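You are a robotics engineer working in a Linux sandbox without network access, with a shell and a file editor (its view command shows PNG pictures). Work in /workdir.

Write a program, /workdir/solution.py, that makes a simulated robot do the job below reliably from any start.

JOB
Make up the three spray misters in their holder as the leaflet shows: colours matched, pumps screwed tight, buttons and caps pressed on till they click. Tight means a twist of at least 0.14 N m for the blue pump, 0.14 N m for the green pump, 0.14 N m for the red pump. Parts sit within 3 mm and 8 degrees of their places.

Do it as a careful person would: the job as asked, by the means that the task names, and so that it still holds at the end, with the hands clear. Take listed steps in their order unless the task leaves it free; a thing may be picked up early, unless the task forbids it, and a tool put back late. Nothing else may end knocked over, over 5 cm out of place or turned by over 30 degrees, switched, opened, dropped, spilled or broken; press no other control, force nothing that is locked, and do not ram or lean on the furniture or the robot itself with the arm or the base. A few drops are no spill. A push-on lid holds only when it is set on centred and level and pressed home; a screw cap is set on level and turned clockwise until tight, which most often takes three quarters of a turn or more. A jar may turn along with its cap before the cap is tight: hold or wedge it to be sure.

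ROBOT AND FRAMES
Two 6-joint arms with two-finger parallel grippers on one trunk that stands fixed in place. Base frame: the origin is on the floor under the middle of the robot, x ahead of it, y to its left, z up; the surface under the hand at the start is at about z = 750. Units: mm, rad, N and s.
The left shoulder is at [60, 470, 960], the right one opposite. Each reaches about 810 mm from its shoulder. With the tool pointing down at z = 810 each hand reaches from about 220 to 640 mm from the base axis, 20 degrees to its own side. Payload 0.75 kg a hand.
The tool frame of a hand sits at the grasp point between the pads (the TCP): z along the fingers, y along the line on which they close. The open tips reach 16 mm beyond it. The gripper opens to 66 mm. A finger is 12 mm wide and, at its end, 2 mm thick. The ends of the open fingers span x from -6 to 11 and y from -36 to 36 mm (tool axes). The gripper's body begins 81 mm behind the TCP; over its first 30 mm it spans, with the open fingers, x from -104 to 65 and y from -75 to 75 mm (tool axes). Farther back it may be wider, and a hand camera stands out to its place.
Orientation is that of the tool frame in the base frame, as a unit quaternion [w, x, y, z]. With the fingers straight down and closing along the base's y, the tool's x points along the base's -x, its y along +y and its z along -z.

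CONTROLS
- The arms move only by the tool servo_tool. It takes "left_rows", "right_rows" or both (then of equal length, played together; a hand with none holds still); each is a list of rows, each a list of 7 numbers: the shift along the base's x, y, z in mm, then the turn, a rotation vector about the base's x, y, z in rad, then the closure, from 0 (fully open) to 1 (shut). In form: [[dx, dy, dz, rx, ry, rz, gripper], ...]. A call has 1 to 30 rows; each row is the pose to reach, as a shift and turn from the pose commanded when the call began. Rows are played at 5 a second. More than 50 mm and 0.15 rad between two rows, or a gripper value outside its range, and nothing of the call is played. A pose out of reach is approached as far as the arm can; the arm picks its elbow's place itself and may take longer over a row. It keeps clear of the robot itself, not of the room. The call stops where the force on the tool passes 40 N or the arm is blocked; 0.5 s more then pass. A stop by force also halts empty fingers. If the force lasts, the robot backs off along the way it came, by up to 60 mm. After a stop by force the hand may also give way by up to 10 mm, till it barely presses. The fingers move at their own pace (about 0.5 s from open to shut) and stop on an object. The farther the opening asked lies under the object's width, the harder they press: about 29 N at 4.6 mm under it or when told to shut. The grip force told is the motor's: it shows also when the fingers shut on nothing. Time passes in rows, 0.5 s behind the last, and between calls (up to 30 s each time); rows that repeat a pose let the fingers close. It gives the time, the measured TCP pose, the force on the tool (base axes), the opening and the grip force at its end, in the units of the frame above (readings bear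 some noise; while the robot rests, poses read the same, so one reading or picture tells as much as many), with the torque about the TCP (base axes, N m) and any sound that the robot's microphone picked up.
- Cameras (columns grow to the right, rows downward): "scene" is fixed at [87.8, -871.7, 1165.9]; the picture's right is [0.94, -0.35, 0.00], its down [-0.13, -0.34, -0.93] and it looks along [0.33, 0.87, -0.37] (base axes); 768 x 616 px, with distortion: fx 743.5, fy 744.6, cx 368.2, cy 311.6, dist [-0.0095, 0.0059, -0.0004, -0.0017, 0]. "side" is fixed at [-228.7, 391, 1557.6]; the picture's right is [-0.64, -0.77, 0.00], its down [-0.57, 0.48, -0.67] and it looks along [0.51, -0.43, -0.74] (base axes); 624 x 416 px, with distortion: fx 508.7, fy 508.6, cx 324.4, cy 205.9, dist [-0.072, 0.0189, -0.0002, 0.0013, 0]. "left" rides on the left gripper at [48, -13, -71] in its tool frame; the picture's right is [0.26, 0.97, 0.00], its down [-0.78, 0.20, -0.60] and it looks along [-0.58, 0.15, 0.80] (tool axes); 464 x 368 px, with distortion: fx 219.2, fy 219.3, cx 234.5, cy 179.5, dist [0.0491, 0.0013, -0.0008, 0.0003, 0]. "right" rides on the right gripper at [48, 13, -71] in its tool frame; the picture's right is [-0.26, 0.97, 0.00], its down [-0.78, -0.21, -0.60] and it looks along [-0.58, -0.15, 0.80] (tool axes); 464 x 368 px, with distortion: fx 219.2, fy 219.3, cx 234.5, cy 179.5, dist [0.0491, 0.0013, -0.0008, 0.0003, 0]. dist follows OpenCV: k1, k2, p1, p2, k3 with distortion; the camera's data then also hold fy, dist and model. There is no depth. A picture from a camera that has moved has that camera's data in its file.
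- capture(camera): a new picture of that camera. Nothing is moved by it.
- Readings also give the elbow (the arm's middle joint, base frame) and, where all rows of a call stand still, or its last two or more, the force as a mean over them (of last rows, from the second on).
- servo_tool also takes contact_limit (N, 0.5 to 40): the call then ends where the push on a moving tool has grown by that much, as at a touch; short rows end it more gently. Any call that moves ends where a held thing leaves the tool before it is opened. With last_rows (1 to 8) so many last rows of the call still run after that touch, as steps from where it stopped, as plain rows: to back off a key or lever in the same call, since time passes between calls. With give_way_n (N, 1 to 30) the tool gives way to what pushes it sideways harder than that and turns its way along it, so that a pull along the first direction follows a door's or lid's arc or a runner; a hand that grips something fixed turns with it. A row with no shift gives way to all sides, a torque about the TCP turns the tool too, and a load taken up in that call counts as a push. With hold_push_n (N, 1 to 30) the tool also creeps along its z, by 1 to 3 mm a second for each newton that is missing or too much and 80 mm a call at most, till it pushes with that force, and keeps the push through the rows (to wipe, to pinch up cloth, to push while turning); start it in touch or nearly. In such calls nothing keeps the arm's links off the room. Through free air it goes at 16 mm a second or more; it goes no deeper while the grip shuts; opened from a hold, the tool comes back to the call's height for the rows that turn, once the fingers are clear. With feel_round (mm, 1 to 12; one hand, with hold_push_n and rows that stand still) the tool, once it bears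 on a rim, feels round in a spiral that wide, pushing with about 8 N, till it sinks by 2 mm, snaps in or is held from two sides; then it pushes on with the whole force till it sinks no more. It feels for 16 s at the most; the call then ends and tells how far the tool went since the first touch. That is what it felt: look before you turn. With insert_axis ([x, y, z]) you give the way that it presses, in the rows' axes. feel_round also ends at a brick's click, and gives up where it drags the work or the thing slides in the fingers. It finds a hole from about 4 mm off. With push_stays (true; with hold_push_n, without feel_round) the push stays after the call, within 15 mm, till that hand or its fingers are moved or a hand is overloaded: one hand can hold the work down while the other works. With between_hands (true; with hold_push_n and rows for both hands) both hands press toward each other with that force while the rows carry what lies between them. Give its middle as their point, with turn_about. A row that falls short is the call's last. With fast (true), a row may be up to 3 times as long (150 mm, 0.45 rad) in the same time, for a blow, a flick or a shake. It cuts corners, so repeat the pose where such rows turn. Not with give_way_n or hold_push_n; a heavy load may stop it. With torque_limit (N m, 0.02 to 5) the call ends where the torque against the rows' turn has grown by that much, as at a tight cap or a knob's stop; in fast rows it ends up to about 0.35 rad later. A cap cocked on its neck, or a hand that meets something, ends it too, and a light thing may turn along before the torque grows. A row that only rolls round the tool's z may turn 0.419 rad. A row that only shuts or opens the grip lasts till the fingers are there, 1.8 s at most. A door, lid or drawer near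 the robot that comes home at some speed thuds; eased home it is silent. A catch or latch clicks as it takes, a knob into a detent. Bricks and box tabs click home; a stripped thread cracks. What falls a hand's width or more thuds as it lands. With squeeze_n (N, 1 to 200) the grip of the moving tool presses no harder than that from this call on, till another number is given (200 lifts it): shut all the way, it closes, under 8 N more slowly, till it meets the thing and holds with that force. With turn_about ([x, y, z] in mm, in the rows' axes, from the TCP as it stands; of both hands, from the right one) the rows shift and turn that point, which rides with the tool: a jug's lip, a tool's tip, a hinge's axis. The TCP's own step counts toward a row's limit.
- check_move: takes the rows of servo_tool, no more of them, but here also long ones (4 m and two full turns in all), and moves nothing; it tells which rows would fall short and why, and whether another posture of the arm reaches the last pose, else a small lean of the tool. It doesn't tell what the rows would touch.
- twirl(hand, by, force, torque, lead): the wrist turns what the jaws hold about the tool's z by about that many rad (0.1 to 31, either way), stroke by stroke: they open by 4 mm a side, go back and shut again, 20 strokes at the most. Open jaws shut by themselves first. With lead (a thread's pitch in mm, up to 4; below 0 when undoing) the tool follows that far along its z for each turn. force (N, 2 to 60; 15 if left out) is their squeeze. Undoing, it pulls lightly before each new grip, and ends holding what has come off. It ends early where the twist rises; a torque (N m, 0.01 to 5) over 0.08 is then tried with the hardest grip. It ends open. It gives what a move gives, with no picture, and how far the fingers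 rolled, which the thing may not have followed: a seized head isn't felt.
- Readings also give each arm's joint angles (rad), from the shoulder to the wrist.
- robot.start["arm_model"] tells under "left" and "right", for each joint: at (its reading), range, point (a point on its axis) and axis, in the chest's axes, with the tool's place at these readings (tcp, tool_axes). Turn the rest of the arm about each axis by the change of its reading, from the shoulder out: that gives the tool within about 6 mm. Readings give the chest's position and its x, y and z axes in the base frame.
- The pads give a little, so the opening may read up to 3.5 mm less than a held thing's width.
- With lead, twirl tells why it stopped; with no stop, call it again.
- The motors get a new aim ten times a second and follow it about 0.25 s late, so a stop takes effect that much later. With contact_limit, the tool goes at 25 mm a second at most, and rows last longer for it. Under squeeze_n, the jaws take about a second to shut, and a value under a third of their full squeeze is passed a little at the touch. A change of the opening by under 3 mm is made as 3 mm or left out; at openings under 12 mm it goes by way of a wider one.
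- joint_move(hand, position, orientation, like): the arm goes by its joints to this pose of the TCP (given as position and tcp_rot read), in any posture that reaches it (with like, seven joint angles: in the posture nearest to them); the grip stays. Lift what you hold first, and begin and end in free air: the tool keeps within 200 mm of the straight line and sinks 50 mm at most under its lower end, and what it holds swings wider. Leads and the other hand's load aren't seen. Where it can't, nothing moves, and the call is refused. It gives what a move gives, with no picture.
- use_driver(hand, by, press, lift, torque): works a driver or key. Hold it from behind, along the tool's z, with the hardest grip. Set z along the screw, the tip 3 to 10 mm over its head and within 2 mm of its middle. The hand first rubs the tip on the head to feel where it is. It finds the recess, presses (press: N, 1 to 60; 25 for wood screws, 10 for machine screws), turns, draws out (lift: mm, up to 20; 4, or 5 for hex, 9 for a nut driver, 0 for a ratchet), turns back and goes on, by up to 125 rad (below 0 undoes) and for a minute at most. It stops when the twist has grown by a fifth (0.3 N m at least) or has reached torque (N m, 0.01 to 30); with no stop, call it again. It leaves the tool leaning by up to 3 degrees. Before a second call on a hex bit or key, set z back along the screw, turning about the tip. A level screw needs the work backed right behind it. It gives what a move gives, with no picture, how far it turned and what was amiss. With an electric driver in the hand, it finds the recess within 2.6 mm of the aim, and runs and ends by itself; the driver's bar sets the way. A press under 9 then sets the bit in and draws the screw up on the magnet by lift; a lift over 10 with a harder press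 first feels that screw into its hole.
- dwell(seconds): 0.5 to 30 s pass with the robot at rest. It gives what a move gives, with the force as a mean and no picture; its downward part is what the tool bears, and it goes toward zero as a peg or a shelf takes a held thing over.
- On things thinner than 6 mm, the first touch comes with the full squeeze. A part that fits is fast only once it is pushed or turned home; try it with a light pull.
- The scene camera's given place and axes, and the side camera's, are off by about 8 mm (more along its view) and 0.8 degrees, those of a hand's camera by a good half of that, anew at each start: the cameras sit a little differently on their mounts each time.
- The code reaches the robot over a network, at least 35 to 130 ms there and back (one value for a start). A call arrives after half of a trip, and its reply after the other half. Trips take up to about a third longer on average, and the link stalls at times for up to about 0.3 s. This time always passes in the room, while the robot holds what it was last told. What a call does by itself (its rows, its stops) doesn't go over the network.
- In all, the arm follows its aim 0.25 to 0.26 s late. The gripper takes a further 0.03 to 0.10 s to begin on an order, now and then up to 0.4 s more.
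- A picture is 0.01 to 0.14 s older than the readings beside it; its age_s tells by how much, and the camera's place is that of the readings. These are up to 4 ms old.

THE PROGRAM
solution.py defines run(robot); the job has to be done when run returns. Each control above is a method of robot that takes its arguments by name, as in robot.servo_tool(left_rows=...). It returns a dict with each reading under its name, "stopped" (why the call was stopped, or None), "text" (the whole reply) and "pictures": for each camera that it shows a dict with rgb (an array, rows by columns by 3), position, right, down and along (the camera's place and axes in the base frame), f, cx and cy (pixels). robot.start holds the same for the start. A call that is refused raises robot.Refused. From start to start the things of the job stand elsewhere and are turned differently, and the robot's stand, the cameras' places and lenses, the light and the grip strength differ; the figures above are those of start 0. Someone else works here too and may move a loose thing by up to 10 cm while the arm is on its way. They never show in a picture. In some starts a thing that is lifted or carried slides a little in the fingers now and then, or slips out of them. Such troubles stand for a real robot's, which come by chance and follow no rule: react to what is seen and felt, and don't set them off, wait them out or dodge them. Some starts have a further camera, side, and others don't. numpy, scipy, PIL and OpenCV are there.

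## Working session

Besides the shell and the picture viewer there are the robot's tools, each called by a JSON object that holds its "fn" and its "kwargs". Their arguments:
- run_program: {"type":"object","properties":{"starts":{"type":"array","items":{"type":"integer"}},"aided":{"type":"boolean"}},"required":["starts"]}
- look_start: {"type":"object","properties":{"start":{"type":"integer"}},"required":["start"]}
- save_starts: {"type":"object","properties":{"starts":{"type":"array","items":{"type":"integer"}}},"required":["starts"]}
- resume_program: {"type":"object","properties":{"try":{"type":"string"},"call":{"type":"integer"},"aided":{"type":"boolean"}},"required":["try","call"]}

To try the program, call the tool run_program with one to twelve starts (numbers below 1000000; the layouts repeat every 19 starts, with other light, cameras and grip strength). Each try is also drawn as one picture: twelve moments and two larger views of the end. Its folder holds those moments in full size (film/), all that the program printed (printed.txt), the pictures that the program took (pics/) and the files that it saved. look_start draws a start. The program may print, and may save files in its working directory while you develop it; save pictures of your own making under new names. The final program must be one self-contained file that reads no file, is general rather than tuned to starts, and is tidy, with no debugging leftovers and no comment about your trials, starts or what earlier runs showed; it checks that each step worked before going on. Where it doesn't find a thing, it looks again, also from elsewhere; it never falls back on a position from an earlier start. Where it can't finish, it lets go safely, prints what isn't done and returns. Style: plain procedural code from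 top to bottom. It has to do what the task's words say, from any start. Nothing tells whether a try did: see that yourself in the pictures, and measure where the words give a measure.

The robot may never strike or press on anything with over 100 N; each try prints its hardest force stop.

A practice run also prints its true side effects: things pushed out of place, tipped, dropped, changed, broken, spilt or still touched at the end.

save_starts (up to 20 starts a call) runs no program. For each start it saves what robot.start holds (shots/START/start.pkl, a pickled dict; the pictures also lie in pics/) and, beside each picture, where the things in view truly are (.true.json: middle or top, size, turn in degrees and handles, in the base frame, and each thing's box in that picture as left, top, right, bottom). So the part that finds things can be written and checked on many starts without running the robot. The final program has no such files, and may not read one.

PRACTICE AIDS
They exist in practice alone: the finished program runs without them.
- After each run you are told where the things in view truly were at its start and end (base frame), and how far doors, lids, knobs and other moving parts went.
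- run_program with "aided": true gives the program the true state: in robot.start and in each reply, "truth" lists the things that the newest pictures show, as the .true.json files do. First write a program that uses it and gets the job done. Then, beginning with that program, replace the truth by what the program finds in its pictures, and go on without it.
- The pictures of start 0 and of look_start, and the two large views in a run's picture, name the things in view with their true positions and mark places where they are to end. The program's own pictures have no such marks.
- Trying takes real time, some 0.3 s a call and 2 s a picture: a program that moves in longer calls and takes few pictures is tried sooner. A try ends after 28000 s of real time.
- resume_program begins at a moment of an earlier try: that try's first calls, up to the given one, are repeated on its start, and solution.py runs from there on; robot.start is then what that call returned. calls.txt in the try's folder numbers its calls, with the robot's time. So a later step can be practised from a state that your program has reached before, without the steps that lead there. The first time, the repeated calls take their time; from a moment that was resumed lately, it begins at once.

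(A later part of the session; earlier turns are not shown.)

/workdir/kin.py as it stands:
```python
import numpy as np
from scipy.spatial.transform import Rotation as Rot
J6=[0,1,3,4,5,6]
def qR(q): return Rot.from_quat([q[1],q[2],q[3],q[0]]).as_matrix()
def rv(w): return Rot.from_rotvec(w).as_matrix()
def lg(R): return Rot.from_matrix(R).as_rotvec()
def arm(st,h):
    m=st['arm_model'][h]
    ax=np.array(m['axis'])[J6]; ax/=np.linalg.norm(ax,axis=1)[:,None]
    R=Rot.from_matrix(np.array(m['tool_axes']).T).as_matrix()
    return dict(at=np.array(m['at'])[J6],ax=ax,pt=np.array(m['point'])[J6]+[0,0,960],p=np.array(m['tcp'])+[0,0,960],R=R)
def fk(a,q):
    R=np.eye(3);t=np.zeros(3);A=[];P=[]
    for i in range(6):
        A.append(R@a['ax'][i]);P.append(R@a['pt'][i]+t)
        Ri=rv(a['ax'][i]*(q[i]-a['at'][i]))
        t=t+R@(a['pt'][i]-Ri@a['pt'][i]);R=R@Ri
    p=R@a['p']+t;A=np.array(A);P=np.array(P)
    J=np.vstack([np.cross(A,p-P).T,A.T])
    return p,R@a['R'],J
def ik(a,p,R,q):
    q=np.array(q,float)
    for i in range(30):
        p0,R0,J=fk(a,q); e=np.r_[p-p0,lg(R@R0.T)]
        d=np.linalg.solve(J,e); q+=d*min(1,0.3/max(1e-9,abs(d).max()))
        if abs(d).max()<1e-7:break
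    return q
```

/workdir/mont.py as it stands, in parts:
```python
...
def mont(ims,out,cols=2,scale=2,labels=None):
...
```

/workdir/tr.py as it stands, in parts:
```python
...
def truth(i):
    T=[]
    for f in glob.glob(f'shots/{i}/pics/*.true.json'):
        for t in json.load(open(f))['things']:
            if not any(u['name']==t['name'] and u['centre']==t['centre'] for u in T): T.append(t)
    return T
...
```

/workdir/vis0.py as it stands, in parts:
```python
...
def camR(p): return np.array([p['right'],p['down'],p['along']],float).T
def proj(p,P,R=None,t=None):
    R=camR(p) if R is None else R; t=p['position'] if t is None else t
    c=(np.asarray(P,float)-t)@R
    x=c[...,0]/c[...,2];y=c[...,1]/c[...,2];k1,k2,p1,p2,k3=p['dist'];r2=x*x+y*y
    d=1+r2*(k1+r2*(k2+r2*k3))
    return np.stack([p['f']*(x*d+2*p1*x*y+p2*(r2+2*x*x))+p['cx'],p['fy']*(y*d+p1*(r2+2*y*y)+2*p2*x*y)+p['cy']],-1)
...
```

View /workdir/start0/pics/000_scene.png

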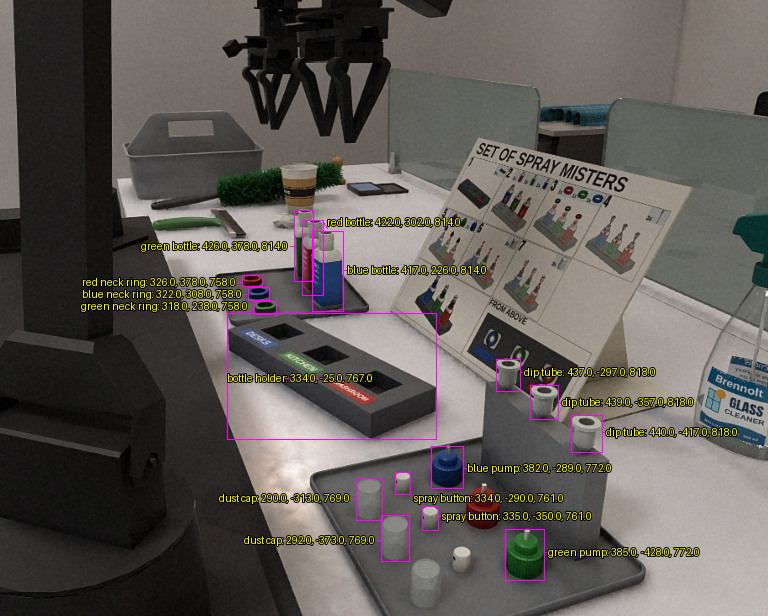

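```bash
cd /workdir; cat ba.py; echo ------; cat ba3.py; echo -----; cat ffit.py; echo ----; cat tr.py; cat mont.py
```

```text
from vis import *
import vis,pickle,sys
from tr import truth
from mont import mont
from kin import arm,fk,ik,qR,J6
np.set_printoptions(precision=2,suppress=True,linewidth=200)
_,FX,cams,M=pickle.load(open('ffit.pkl','rb'))
COL=dict(red=0,green=1,blue=2)
def things_of(tr):
    o=[]
    for t in tr:
        w=t['name'].split();c=np.array(t['centre']);c[2]=t['foot_top_z'][0]
        if w[-1]!='holder' and w[-1]!='tube': c[2]=753.8
        o.append(dict(kind=w[-1],colour=COL.get(w[0]),T=pose(c,rot(UP*np.radians(t['yaw'])))))
    def of(k): return sorted([t for t in o if t['kind']==k],key=lambda t:-t['T'][1,3])
    p=of('pump');T=p[0]['T'].copy();T[:3,3]=(T[:3,3]+p[1]['T'][:3,3])/2;o.append(dict(kind='pump',colour=0,T=T))
    for k in('button','cap'):
        p=of(k);T=p[1]['T'].copy();T[:3,3]=2*T[:3,3]-p[0]['T'][:3,3];o.append(dict(kind=k,colour=None,T=T))
    T=of('tube')[1]['T'].copy();T[2,3]=754;o.append(dict(kind='rack',T=T))
    return o
def mkview(pic,mnt,gap):
    T=pose(pic['position'],Rotation.from_matrix(np.array([pic['right'],pic['down'],pic['along']]).T).as_matrix())
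    return dict(lens=pic,im=channels(pic['rgb']),T=T,mask=finger_mask(pic,mnt,gap,pic['rgb'].shape[:2]))
def gather(v,things):
    o=[]
    for t in things:
        if t['kind']=='rack':continue
        eye=apply(inv(t['T']),v['T'][:3,3])
        if np.linalg.norm(eye)>450 and t['kind']!='holder':continue
        E=outline(t,eye);ok=visible(v,t,E,things)
        if ok.sum()>3:o.append((t,E[ok],ok))
    return o
def align(v,things,coarse=True):
    T0=v['T'].copy()
    if coarse:
        L=gather(v,things)
        if not L:return 0
        A=[in_picture(v,t['T'],E) for t,E,_ in L];u=np.vstack([a[0] for a in A]);n=np.vstack([a[1] for a in A]);ch=np.concatenate([E[:,9] for t,E,_ in L])
        s,sc=best_shift(v,u[::2],n[::2],ch[::2],40)
        m=u.mean(0);ray=lambda u:v['T'][:3,:3]@unit(np.r_[(u-[234.5,179.5])/219.2,1])
        v['T']=nudged(v['T'],np.r_[0,0,0,np.cross(ray(m+s),ray(m))])
    for r in ((12,12,8,8,6,4,3,2) if coarse else (3,2)):
        H=np.diag(1/np.array([10,10,10,.06,.06,.06])**2);b=H@between(v['T'],T0);q=[]
        for t,E,_ in gather(v,things):
            u,n,g=in_picture(v,t['T'],E);off,w=find_edges(v,u,n,E[:,9],r)
            J=-np.c_[g,np.cross(apply(t['T'],E[:,:3])-v['T'][:3,3],g)]
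            q+=list((w>.3)*(abs(off)<.7));w=w*E[:,10]/(1+(off/(r/4))**2)/(r/4)**2
            H+=J.T@(J*w[:,None]);b+=J.T@(w*off)
        v['T']=nudged(v['T'],np.linalg.solve(H,b))
    v['H']=H
    return np.mean(q) if q else 0
def draw(v,things,s=2):
    im=cv2.resize((255*(v['lens']['rgb'][:,:,::-1]/255)**.7).astype('uint8'),None,fx=s,fy=s,interpolation=cv2.INTER_CUBIC)
    for t,E,_ in gather(v,things):
        u,n,g=in_picture(v,t['T'],E);off,w=find_edges(v,u,n,E[:,9],2)
        for a,o,ww in zip(u,off,w): cv2.circle(im,tuple(np.round((a+.5)*s-.5).astype(int).tolist()),1,(0,255,255) if ww>.3 and abs(o)<.7 else (255,0,255),-1)
    return im
if __name__=='__main__':
    V=[];TH={}
    for n in (0,5,12):
        L=pickle.load(open(f'runs/004_start{n}/log.pkl','rb'));TH[n]=things_of(truth(n))
        for e in L[:-1]:
            if e[0]=='fingers':continue
            h=e[1];x=FX[cams[n,h]];m0=pose(M[h][1],M[h][0]);m1=nudged(m0,np.r_[x[:3]-[0,0,1],x[3:]/100])
            v=mkview(e[5]['pictures'][h],m1,66);v['read']=v['T']@inv(m0);v['T']=v['read']@m1;v.update(n=n,h=h,tag=e[0],m1=m1,o=e[4],cmd=pose(e[2],e[3]),st=L[-1][1])
            v['q']=align(v,TH[n]);V.append(v)
        print(n,np.array([v['q'] for v in V if v['n']==n]))
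    for v in V: del v['im']
    pickle.dump((V,TH),open('ba0.pkl','wb'))
    o=[]
    for k in (184+3,184+15,184+46+2,184+46+15):
        v=V[k];v['im']=channels(v['lens']['rgb']);o.append(draw(v,TH[v['n']]))
    mont(o,'v/a.png',2,1)
------
from ba import *
import vis
V,TH,G1=pickle.load(open('ba1.pkl','rb'));G.update(G1)
for n in (0,5,12):
  for h in ('right','left'):
    W=[v for v in V if v['n']==n and v['h']==h and v['q']>.55 or v['n']==n and v['h']==h and v['tag']=='trayclose'];a=arm(W[0]['st'],h);D=[]
    for v in W:
        v['im']=channels(v['lens']['rgb']);Js=[];ws=[];os=[]
        q=ik(a,v['read'][:3,3],v['read'][:3,:3],np.array(v['o'][h+'_joint angles'])[J6]);p,R,Jq=fk(a,q)
        d0=between(v['read'],v['T']@inv(v['m1']));pt=p+d0[:3]
        for t,E,ok in gather(v,TH[n]):
            u,nn,g=in_picture(v,t['T'],E);off,w=find_edges(v,u,nn,E[:,9],2);P=apply(t['T'],E[:,:3])
            Jt=-np.c_[g,np.cross(P-pt,g)];c=u-[234.5,179.5];r2=(c**2).sum(1)/219**2
            Js.append(np.c_[Jt,(c*nn).sum(1),nn,(c*nn).sum(1)*r2]);os.append(off+Jt@d0);ws.append(w*E[:,10]/(1+(off/.5)**2)/.5**2)
        del v['im'];Rm=np.zeros((6,6));Rm[:3,:3]=R;Rm[3:,3:]=R
        D.append((np.vstack(Js),np.concatenate(os),np.concatenate(ws),np.c_[Jq,np.eye(6)[:,:3],Rm,(Jq*Jq[2]/500)[:,1:5],np.vstack([np.cross(np.eye(3),p).T,np.eye(3)])[:,:2]],v))
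    for lens in (1e-4,1):
        sd=np.r_[[.04]*6,[8]*3,[1.5]*3,[.005]*3,[.03]*4,[.01]*2,np.array([.02,3,3,.02])*lens]
        A=[np.c_[J[:,:6]@F,J[:,6:]] for J,o,w,F,v in D];vw=np.ones(len(D))
        for it in range(4):
            H=sum(k*a_.T@(a_*d[2][:,None]) for a_,d,k in zip(A,D,vw))+np.diag(sd**-2.);x=np.linalg.solve(H,sum(k*a_.T@(d[1]*d[2]) for a_,d,k in zip(A,D,vw)))
            rms=np.array([np.sqrt(((d[1]-a_@x)**2*d[2]).sum()/d[2].sum()) for a_,d in zip(A,D)]);vw=1/(1+(rms/.7)**4)
        print(n,h,'rms',np.percentile(rms,[10,50,80,100]),'off',np.degrees(x[:6]),'base',x[6:9],'tool',x[9:12],np.degrees(x[12:15]),'flex',np.degrees(x[15:19]),'brot',np.degrees(x[19:21]),'lens',x[21:]*[100,1,1,100])
-----
from vis0 import *
from mont import mont
import pickle
from scipy.optimize import least_squares
np.set_printoptions(precision=3,suppress=True,linewidth=200)
def mount(st,h):
    p=st['pictures'][h];R=qR(st[h+'_tcp_rot']);R=arm(st,h)['R']
    return R.T@camR(p),R.T@(p['position']-st[h+'_position'])
S=[pickle.load(open(f'shots/{i}/start.pkl','rb')) for i in range(19)]
M={h:(Rot.from_matrix([mount(s,h)[0] for s in S]).mean().as_matrix(),np.mean([mount(s,h)[1] for s in S],0)) for h in('left','right')}
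print(M)
views=[] # (cam id, hand, gap, grey, pic)
cams={}
for n in (0,5,12):
  L=pickle.load(open(f'runs/004_start{n}/log.pkl','rb'))
  for h in ('left','right'):
    cams[n,h]=len(cams)
    ims=[e[5]['pictures'][h]['rgb'].astype('float32').mean(2) for e in L[:-1] if e[1]==h and e[0]!='fingers']
    views.append((cams[n,h],h,66,np.percentile(ims,85,axis=0).astype('float32'),S[0]['pictures'][h]))
    for e in L[:-1]:
        if e[0]=='fingers' and e[1]==h and 20<e[4][h+'_finger_gap']<60: views.append((cams[n,h],h,e[4][h+'_finger_gap'],e[5]['pictures'][h]['rgb'].astype('float32').mean(2),S[0]['pictures'][h]))
for n in range(19):
  for h in ('left','right'):
    if (n,h) not in cams:
        cams[n,h]=len(cams);views.append((cams[n,h],h,66,S[n]['pictures'][h]['rgb'].astype('float32').mean(2),S[0]['pictures'][h]))
def lines(g,gap):
    A=np.array([g[0],g[1],g[2]]);B=np.array([g[3],g[4],g[5]]);d1=np.array([g[6],g[7],-1]);d2=np.array([g[8],g[9],-1])
    P=[];T=[]
    for s in(-1,1):
        m=np.array([1,s,1]);o=np.array([0,gap/2,0])
        for a,b,n,f in((A+d1*2,A+d1*38,16,1),(A*.75+B*.25,A*.25+B*.75,4,-1),(B+d2*3,B+d2*60,20,-1)):
            P.append((np.linspace(a,b,n)+o)*m);T.append(np.tile((b-a)*m/np.linalg.norm(b-a)*f*s,(n,1)))
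    return np.vstack(P),np.vstack(T)
def cam(h,x): R,t=M[h];return rv(x[3:]/100)@R,t+x[:3]
def pn(v,g,x):
    P,T=lines(g,v[2]);R,t=cam(v[1],x)
    u=proj(v[4],P,R,t);d=proj(v[4],P+T*.1,R,t)-u;d/=np.linalg.norm(d,axis=1)[:,None]
    return u,np.c_[d[:,1],-d[:,0]]
def search(im,u,n,r,mn=6):
    s=np.arange(-r-1,r+1.01,0.5);q=(u[:,None]+n[:,None]*s[None,:,None]).astype('float32')
    pr=cv2.remap(im,q[...,0],q[...,1],cv2.INTER_LINEAR,borderValue=np.nan)
    d=(pr[:,2:]-pr[:,:-2]);d=d*(pr[:,1:-1]<115);d=np.nan_to_num(d)
    i=np.clip(d.argmax(1),1,d.shape[1]-2);k=np.arange(len(u));a,b,c=d[k,i-1],d[k,i],d[k,i+1]
    off=s[1:-1][i]+0.25*(a-c)/np.minimum(a-2*b+c,-1e-6)
    ok=(b>mn)&(b>=a)&(b>=c)&(u[:,0]>4)&(u[:,0]<459)&(u[:,1]<363)
    return u+n*np.where(ok,off,0)[:,None],ok
g=np.array([7.5,.5,17,-4.5,.5,17,.19,.46,-.32,.085]);X=np.zeros((len(cams),6))
ims=[cv2.GaussianBlur(v[3],(0,0),0.8) for v in views]
def coarse(v,g):
    im=cv2.GaussianBlur(np.log(np.clip(v[3],30,160)),(0,0),2);gx=cv2.Sobel(im,5,1,0)/8;gy=cv2.Sobel(im,5,0,1)/8
    P,T=lines(g,v[2]);R,t=M[v[1]];n=pn(v,g,np.zeros(6))[1]
    G=np.stack(np.meshgrid(np.arange(-9,9.1,.75),np.arange(-9,9.1,.75),np.arange(-16,16.1,1)),-1).reshape(-1,3)@R.T
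    u=proj(v[4],P[None]-G[:,None],R,t).astype('float32')
    sc=(cv2.remap(gx,u[...,0],u[...,1],1)*n[:,0]+cv2.remap(gy,u[...,0],u[...,1],1)*n[:,1]).mean(1)
    return G[sc.argmax()]
for it,r in enumerate((5,4,3,2,2,5,4,3,2,2,2,2)):
    if it in (0,5):
        for v in views:
            if v[2]==66: X[v[0]]=np.r_[coarse(v,g),0,0,0]
    N=10+X.size;H=np.zeros((N,N));b=np.zeros(N);rs=[]
    for v,im in zip(views,ims):
        x=X[v[0]];u,n=pn(v,g,x);e,ok=search(im,u,n,r,10);res=((e-u)*n).sum(1);J=np.zeros((len(u),N))
        for k in range(10): J[:,k]=((pn(v,g+np.eye(10)[k]*1e-4,x)[0]-u)*n).sum(1)/1e-4
        for k in range(6): J[:,10+6*v[0]+k]=((pn(v,g,x+np.eye(6)[k]*1e-4)[0]-u)*n).sum(1)/1e-4
        w=ok/(1+(res/(r/5))**2)/0.5**2;H+=J.T@(J*w[:,None]);b+=J.T@(w*res);rs+=list(res[ok])
    pr=np.r_[np.zeros(10),np.tile(1/np.array([4,4,4,.5,.5,.5])**2,len(X))]
    d=np.linalg.solve(H+np.diag(pr),b-pr*np.r_[g,X.ravel()]);g=g+d[:10];X+=d[10:].reshape(-1,6)
    print(r,g,np.median(np.abs(rs)))
Xc=np.array([np.r_[X[i,:3]@M[h][0],X[i,3:]@M[h][0]] for (n,h),i in cams.items()]);print(Xc.round(1),Xc.std(0))
print(X.mean(0),X.std(0))
o=[]
for k in (0,1,3,4,16,19,20,23,24,25,26,27):
    v=views[k];im=cv2.resize(cv2.cvtColor((255*(v[3]/255)**.6).astype('uint8'),8),None,fx=1,fy=1)
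    for u in pn(v,g,X[v[0]])[0]: cv2.circle(im,tuple(np.round(u).astype(int).tolist()),1,(0,0,255),-1)
    o.append(im)
mont(o,'v/a.png',4,1)
pickle.dump((g,X,cams,M),open('ffit.pkl','wb'))
----
import json,glob,numpy as np
def truth(i):
    T=[]
    for f in glob.glob(f'shots/{i}/pics/*.true.json'):
        for t in json.load(open(f))['things']:
            if not any(u['name']==t['name'] and u['centre']==t['centre'] for u in T): T.append(t)
    return T
if __name__=='__main__':
  for i in range(19):
    T=truth(i)
    print(i,len(T))
    d={}
    for t in T: d.setdefault(t['name'],[]).append((int(t['centre'][0]),int(t['centre'][1]),int(t['yaw'])))
    print('   ',' '.join(f"{''.join(w[0] for w in k.split())}:{sorted(v,key=lambda a:-a[1])}".replace(' ','') for k,v in sorted(d.items())))
import sys,cv2,numpy as np
def mont(ims,out,cols=2,scale=2,labels=None):
    t=[]
    for k,i in enumerate(ims):
        if isinstance(i,str): i=cv2.imread(i)
        i=cv2.resize(i,None,fx=scale,fy=scale,interpolation=cv2.INTER_CUBIC if scale>1 else cv2.INTER_AREA)
        if labels: cv2.putText(i,str(labels[k]),(4,16),0,0.5,(0,255,255),1)
        t.append(i)
    h=max(i.shape[0] for i in t); w=max(i.shape[1] for i in t)
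    t=[np.pad(i,((0,h-i.shape[0]),(0,w-i.shape[1]),(0,0))) for i in t]
    while len(t)%cols:t.append(t[0]*0)
    cv2.imwrite(out,np.vstack([np.hstack(t[k:k+cols]) for k in range(0,len(t),cols)]))
if __name__=='__main__':
    mont(sys.argv[4:],sys.argv[1],int(sys.argv[2]),float(sys.argv[3]),[a.split('/')[-1] for a in sys.argv[4:]])
```

```bash
cd /workdir; python -c "
import pickle,json
st=pickle.load(open('shots/0/start.pkl','rb'))
print(st.keys()); print(st['arm_model'])
"; cat shots/0/*scene*.true.json | head -c 3500; ls shots/0 shots/0/pics
```

```text
dict_keys(['stopped', 'text', 't', 'left_position', 'left_tcp_rot', 'left_ft_force', 'left_ft_torque', 'left_finger_gap', 'left_gripper_force', 'left_joint angles', 'left_elbow', 'right_position', 'right_tcp_rot', 'right_ft_force', 'right_ft_torque', 'right_finger_gap', 'right_gripper_force', 'right_joint angles', 'right_elbow', 'chest position', 'chest axes', 'pictures', 'arm_model'])
{'left': {'at': [0.89099, 0.20665, 0.0, 1.29172, 0.0, 1.65859, 0.88593], 'range': [[-3.05433, 3.05433], [-1.81514, 1.22173], [0.0, 0.0], [0.03491, 3.10669], [-3.05433, 3.05433], [-1.8326, 2.19911], [-3.05433, 3.05433]], 'point': [[60.0, 470.0, -48.0], [60.0, 470.0, 0.0], [60.0, 470.0, 0.0], [135.4, 376.8, 281.4], [260.8, 221.7, 295.8], [323.5, 144.1, 303.1], [322.4, 145.4, 198.3]], 'axis': [[0.0, 0.0, -1.0], [0.7777, 0.6287, 0.0], [0.0, 0.0, 0.0], [0.7777, 0.6287, 0.0], [-0.627, 0.7756, -0.0722], [0.7777, 0.6287, 0.0001], [0.0097, -0.0121, 0.9999]], 'slides': [False, False, False, False, False, False, False], 'tcp': [321.6, 146.5, 103.3], 'tool_axes': [[-1.0, 0.0041, 0.009], [0.0042, 0.9999, 0.0121], [-0.0089, 0.0121, -0.9999]]}, 'right': {'at': [0.88349, 0.16336, 0.0, 1.26432, 0.00035, 1.72875, 0.87808], 'range': [[-3.05433, 3.05433],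 [-1.81514, 1.22173], [0.0, 0.0], [0.03491, 3.10669], [-3.05433, 3.05433], [-1.8326, 2.19911], [-3.05433, 3.05433]], 'point': [[60.0, -470.0, -48.0], [60.0, -470.0, 0.0], [60.0, -470.0, 0.0], [128.2, -386.9, 286.3], [253.8, -233.9, 314.9], [316.6, -157.4, 329.2], [315.6, -158.5, 224.4]], 'axis': [[0.0, 0.0, 1.0], [-0.773, 0.6344, 0.0], [0.0, 0.0, 0.0], [-0.773, 0.6344, 0.0], [0.6279, 0.7651, 0.1428], [-0.773, 0.6344, 0.0003], [-0.0096, -0.0111, -0.9999]], 'slides': [False, False, False, False, False, False, False], 'tcp': [314.8, -159.6, 129.4], 'tool_axes': [[-1.0, -0.0047, 0.0088], [-0.0048, 0.9999, -0.0111], [-0.0088, -0.0111, -0.9999]]}}
shots/0:
pics
start.pkl

shots/0/pics:
000_left.json
000_left.png
000_left.true.json
000_right.json
000_right.png
000_right.true.json
000_scene.json
000_scene.png
000_scene.true.json
000_side.json
000_side.png
000_side.true.jsoncat: 'shots/0/*scene*.true.json': No such file or directory
```

```bash
cd /workdir; cat vis0.py; python - <<'E'
from tr import truth
import numpy as np
print(truth(0)[0])
for i in range(19):
    T=truth(i)
    g=lambda k:np.array([t['centre'][:2] for t in T if t['name'].endswith(k)])
    h=[t for t in T if t['name'].endswith('holder')][0]
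    print(i,'H',h['centre'][:2],int(h['yaw']),'ring',g('ring').mean(0).round(),'bot',g('bottle').mean(0).round(),'tube',g('tube').mean(0).round(),'cap',g('cap').max(0).round())
E
```

```text
import numpy as np,cv2
from kin import *
def camR(p): return np.array([p['right'],p['down'],p['along']],float).T
def proj(p,P,R=None,t=None):
    R=camR(p) if R is None else R; t=p['position'] if t is None else t
    c=(np.asarray(P,float)-t)@R
    x=c[...,0]/c[...,2];y=c[...,1]/c[...,2];k1,k2,p1,p2,k3=p['dist'];r2=x*x+y*y
    d=1+r2*(k1+r2*(k2+r2*k3))
    return np.stack([p['f']*(x*d+2*p1*x*y+p2*(r2+2*x*x))+p['cx'],p['fy']*(y*d+p1*(r2+2*y*y)+2*p2*x*y)+p['cy']],-1)
def rect(p,c,yaw,z,w,h,s=3,R=None,t=None):
    X,Y=np.meshgrid(np.arange(-w*s,w*s)/s,-np.arange(-h*s,h*s)/s)
    a=np.radians(yaw)
    P=np.stack([c[0]+X*np.cos(a)-Y*np.sin(a),c[1]+X*np.sin(a)+Y*np.cos(a),X*0+z],-1)
    uv=proj(p,P,R,t).astype('float32')
    im=cv2.remap(p['rgb'][:,:,::-1],uv[...,0],uv[...,1],cv2.INTER_CUBIC)
    im=np.clip(255*(im/255.)**0.6,0,255).astype('uint8')
    for x in range(-w//10*10,w,10):
        cv2.line(im,((x+w)*s,0),((x+w)*s,12 if x%50 else 2*h*s),(0,255,255),1)
    for y in range(-h//10*10,h,10):
        cv2.line(im,(0,(h-y)*s),(12 if y%50 else 2*w*s,(h-y)*s),(0,255,255),1)
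    return im
{'name': 'bottle holder', 'centre': [334.0, -25.0, 767.0], 'size': [310.0, 100.0, 34.0], 'yaw': -71.0, 'tilt': 0, 'foot_top_z': [750.0, 784.0], 'box': [243, 153, 363, 278]}
0 H [334.0, -25.0] -71 ring [322. 308.] bot [422. 302.] tube [ 439. -357.] cap [ 292. -313.]
1 H [434.0, 24.0] 102 ring [357. 349.] bot [456. 358.] tube [ 488. -320.] cap [ 343. -267.]
2 H [419.0, -28.0] 124 ring [375. 292.] bot [475. 288.] tube [ 492. -361.] cap [ 347. -306.]
3 H [486.0, -103.0] 35 ring [461. 255.] bot [561. 263.] tube [ 599. -382.] cap [ 456. -324.]
4 H [382.0, -30.0] 150 ring [346. 255.] bot [446. 260.] tube [ 481. -331.] cap [ 337. -274.]
5 H [336.0, -64.0] -128 ring [326. 255.] bot [426. 252.] tube [ 435. -437.] cap [ 289. -396.]
6 H [396.0, -73.0] -102 ring [376. 257.] bot [476. 252.] tube [ 477. -432.] cap [ 335. -371.]
7 H [454.0, -107.0] -84 ring [427. 206.] bot [527. 202.] tube [ 529. -450.] cap [ 385. -394.]
8 H [489.0, 45.0] -8 ring [446. 370.] bot [546. 374.] tube [ 589. -255.] cap [ 443. -218.]
9 H [343.0, -5.0] -131 ring [317. 339.] bot [417. 343.] tube [ 429. -291.] cap [ 283. -251.]
10 H [295.0, -125.0] -81 ring [255. 185.] bot [355. 185.] tube [ 396. -489.] cap [ 250. -439.]
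11 H [369.0, -67.0] -96 ring [316. 240.] bot [416. 237.] tube [ 434. -445.] cap [ 294. -378.]
12 H [457.0, -7.0] 72 ring [419. 299.] bot [519. 303.] tube [ 536. -336.] cap [ 396. -271.]
13 H [474.0, 96.0] -105 ring [434. 412.] bot [534. 411.] tube [ 527. -234.] cap [ 380. -191.]
14 H [409.0, -101.0] -101 ring [347. 196.] bot [447. 196.] tube [ 478. -450.] cap [ 334. -419.]
15 H [407.0, 94.0] 131 ring [361. 388.] bot [461. 392.] tube [ 488. -235.] cap [ 341. -189.]
16 H [345.0, -39.0] -142 ring [302. 259.] bot [402. 255.] tube [ 432. -390.] cap [ 288. -362.]
17 H [379.0, 28.0] -100 ring [310. 379.] bot [409. 372.] tube [ 434. -316.] cap [ 290. -260.]
18 H [360.0, 7.0] -127 ring [319. 341.] bot [419. 339.] tube [ 437. -301.] cap [ 290. -251.]
```

```bash
cd /workdir; cat > top.py <<'E'
from vis0 import *
from mont import mont
import pickle
o=[]
for i in range(19):
    st=pickle.load(open(f'shots/{i}/start.pkl','rb'))
    s=.45
    X,Y=np.meshgrid(np.arange(-600*s,600*s)/s,np.arange(0,650*s)/s)
    P=np.stack([750-Y,-X,X*0+752],-1)
    acc=np.zeros(X.shape+(3,));W=np.zeros(X.shape)
    for c,wt in (('left',100),('right',100),('side',3),('scene',1)):
        if c not in st['pictures']:continue
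        p=st['pictures'][c];uv=proj(p,P).astype('float32');h,w=p['rgb'].shape[:2]
        cz=(P-p['position'])@camR(p)
        ok=(uv[...,0]>0)&(uv[...,0]<w)&(uv[...,1]>0)&(uv[...,1]<(h if wt<100 else 215))&(cz[...,2]>.5*np.linalg.norm(cz,axis=-1))
        im=cv2.remap(p['rgb'][:,:,::-1],uv[...,0],uv[...,1],cv2.INTER_LINEAR)
        acc+=im*(ok*wt)[...,None];W+=ok*wt
    im=(acc/np.maximum(W,1e-6)[...,None]).astype('uint8')
    px=lambda x,y:(int((600-y)*s),int((750-x)*s))
    for y in(470,-470): cv2.circle(im,px(60,y),int(590*s),(0,255,255),1)
    o.append(im)
mont(o[:9],'v/a.png',3,1,list(range(9)));mont(o[9:],'v/b.png',3,1,list(range(9,19)))
E
python top.py
```

```text
(no output)
```

View /workdir/v/a.png

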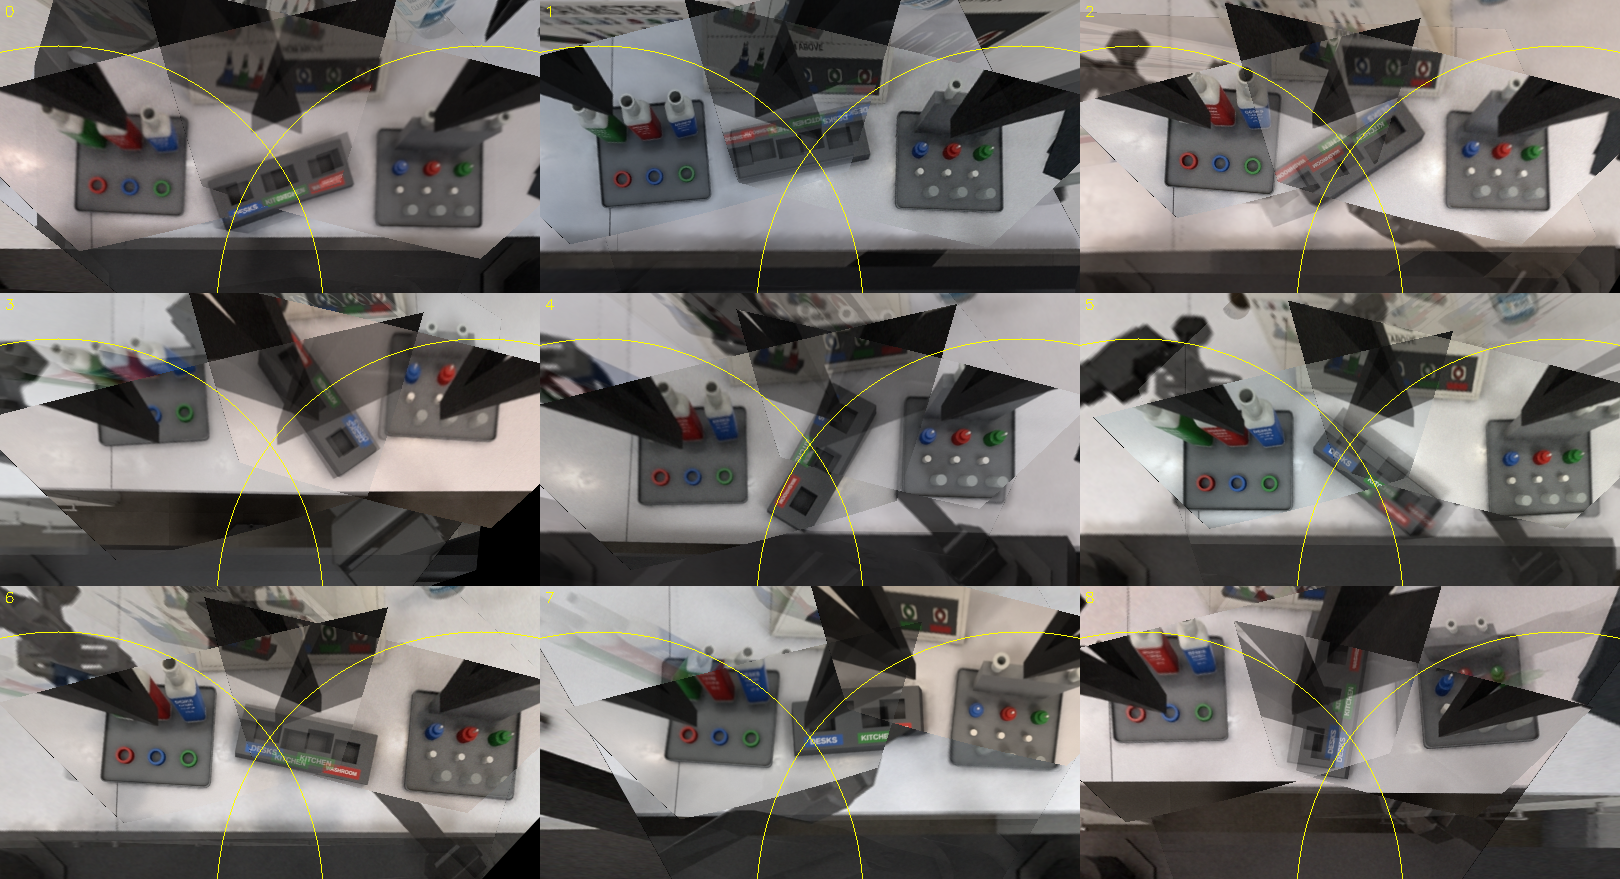

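```bash
cd /workdir; python - <<'E'
import pickle,numpy as np
np.set_printoptions(precision=6,suppress=True,linewidth=200)
L=pickle.load(open('runs/004_start0/log.pkl','rb'))
e=L[3]
print({k:v for k,v in e[5]['pictures'][e[1]].items() if k!='rgb'})
print({k:v for k,v in e[4].items() if k not in('pictures','truth')})
print(e[5]['text'])
print([ (x[0],x[1]) for x in L[:46]][::3])
from kin import *
for i in range(0,19,3):
    st=pickle.load(open(f'shots/{i}/start.pkl','rb'))
    for h in('left',):
        p=st['pictures'][h];a=arm(st,h);R=a['R']
        print(R.T@(p['position']-a['p']),R.T@(np.array(p['position'])-st[h+'_position']),lg(R.T@np.array([p['right'],p['down'],p['along']]).T),p['f'],p['cx'],p['rgb'].shape,st['chest position'],st[h+'_position'],st['arm_model'][h]['point'][1])
E
ls runs/005*/ runs/005*/pics | head -40
```

```text
{'position': array([ 353.8, -323.3, 1008.7]), 'right': array([-0.0421,  0.999 ,  0.02  ]), 'down': array([0.8131, 0.0225, 0.5817]), 'along': array([ 0.5806,  0.0407, -0.8131]), 'f': 219.2, 'cx': 234.5, 'cy': 179.5, 'fy': 219.3, 'dist': array([ 0.0491,  0.0013, -0.0008,  0.0003,  0.    ]), 'model': 'radial', 'age_s': 0.033}
{'stopped': None, 'text': "t: 13.6\nleft_position: [328.7, 400.9, 1052.7]\nleft_tcp_rot: [-0.004, -0.001, 1.0, -0.004]\nleft_ft_force: [2.7, -0.8, 1.2]\nleft_mean force: [2.81, -0.66, 0.54]\nleft_ft_torque: [0.06, 0.05, 0.03]\nleft_finger_gap: 65.9\nleft_gripper_force: 0.0\nleft_joint angles: [0.246, -0.265, 0.0, 1.878, 0.01, 1.534, 0.246]\nleft_elbow: [38.9, 475.1, 1265.1]\nright_position: [403.4, -319.7, 936.6]\nright_tcp_rot: [-0.007, -0.15, 0.989, 0.011]\nright_ft_force: [-3.7, -1.4, -1.4]\nright_mean force: [-3.92, -2.15, -1.05]\nright_ft_torque: [0.05, -0.1, 0.01]\nright_finger_gap: 65.9\nright_gripper_force: 0.1\nright_joint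 angles: [0.4, 0.133, 0.0, 1.826, 0.028, 1.194, 0.086]\nright_elbow: [151.0, -431.8, 1249.1]\nright joints allow a turn about the tool's z of: [2.967, -3.142]\nchest position: [-0.0, -0.0, 960.0]\nchest axes: [[1.0, 0.0, 0.0], [0.0, 1.0, 0.0], [0.0, 0.0, 1.0]]", 't': 13.6, 'left_position': [328.7, 400.9, 1052.7], 'left_tcp_rot': [-0.004, -0.001, 1.0, -0.004], 'left_ft_force': [2.7, -0.8, 1.2], 'left_mean force': [2.81, -0.66, 0.54], 'left_ft_torque': [0.06, 0.05, 0.03], 'left_finger_gap': 65.9, 'left_gripper_force': 0.0, 'left_joint angles': [0.246, -0.265, 0.0, 1.878, 0.01, 1.534, 0.246], 'left_elbow': [38.9, 475.1, 1265.1], 'right_position': [403.4, -319.7, 936.6], 'right_tcp_rot': [-0.007, -0.15, 0.989, 0.011], 'right_ft_force': [-3.7, -1.4, -1.4], 'right_mean force': [-3.92, -2.15, -1.05], 'right_ft_torque': [0.05, -0.1, 0.01], 'right_finger_gap': 65.9, 'right_gripper_force': 0.1, 'right_joint angles': [0.4, 0.133, 0.0, 1.826, 0.028, 1.194, 0.086], 'right_elbow': [151.0, -431.8, 1249.1], "right joints allow a turn about the tool's z of": [2.967, -3.142], 'chest position': [-0.0, -0.0, 960.0], 'chest axes': [[1.0, 0.0, 0.0], [0.0, 1.0, 0.0], [0.0, 0.0, 1.0]]}
taken
[('tray', 'right'), ('tray', 'right'), ('tray', 'right'), ('tray', 'right'), ('tray', 'right'), ('trayclose', 'right'), ('holder', 'right'), ('holder', 'right'), ('holder', 'right'), ('holder', 'right'), ('holder', 'right'), ('holder', 'right'), ('holder', 'right'), ('holderclose', 'right'), ('holderclose', 'right'), ('holderclose', 'right')]
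[ 47.183725 -12.930974 -71.240831] [ 47.183803 -13.12975  -71.343244] [-0.541425 -0.41822   1.265335] 219.2 234.5 (368, 464, 3) [-0.0, -0.0, 960.0] [321.6, 146.7, 1063.2] [60.0, 470.0, 0.0]
[ 48.418714 -13.144118 -71.212571] [ 48.519857 -13.043052 -71.310324] [-0.544642 -0.418387  1.264725] 219.2 234.5 (368, 464, 3) [0.1, -0.1, 959.9] [280.2, 70.6, 1046.5] [60.0, 470.0, 0.0]
[ 47.563934 -12.594422 -71.408072] [ 47.565658 -12.393074 -71.505314] [-0.54419  -0.419107  1.263362] 219.2 234.5 (368, 464, 3) [0.1, -0.0, 960.1] [339.3, 95.5, 997.0] [60.0, 470.0, 0.0]
[ 47.23966  -12.603532 -71.205797] [ 47.238998 -12.504708 -71.104637] [-0.544169 -0.420083  1.264667] 219.2 234.5 (368, 464, 3) [-0.1, 0.0, 960.0] [313.0, 164.6, 1068.6] [60.0, 470.0, 0.0]
[ 47.754719 -12.920349 -71.176129] [ 47.753866 -12.921698 -71.076142] [-0.544837 -0.419553  1.26352 ] 219.2 234.5 (368, 464, 3) [0.0, -0.2, 959.9] [269.7, 103.6, 1081.4] [60.0, 470.0, 0.0]
[ 47.490899 -13.215976 -71.349019] [ 47.490196 -12.916362 -71.247869] [-0.542008 -0.41871   1.265376] 219.2 234.5 (368, 464, 3) [0.1, 0.0, 959.9] [402.7, 372.1, 1037.5] [60.0, 470.0, 0.0]
[ 47.484972 -12.627151 -71.298755] [ 47.384976 -12.626863 -71.299624] [-0.5452   -0.419294  1.26382 ] 219.2 234.5 (368, 464, 3) [-0.1, 0.0, 959.9] [337.2, 246.2, 1051.5] [60.0, 470.0, 0.0]
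runs/005_start0/:
calls.txt
film
film.png
log.pkl
pics
printed.txt
solution.py

runs/005_start0/pics:
000_left.json
000_left.png
000_right.json
000_right.png
000_scene.json
000_scene.png
000_side.json
000_side.png

runs/005_start19/:
calls.txt
film
film.png
log.pkl
pics
printed.txt
solution.py

runs/005_start19/pics:
000_left.json
000_left.png
000_right.json
000_right.png
000_scene.json
000_scene.png
000_side.json
000_side.png
```

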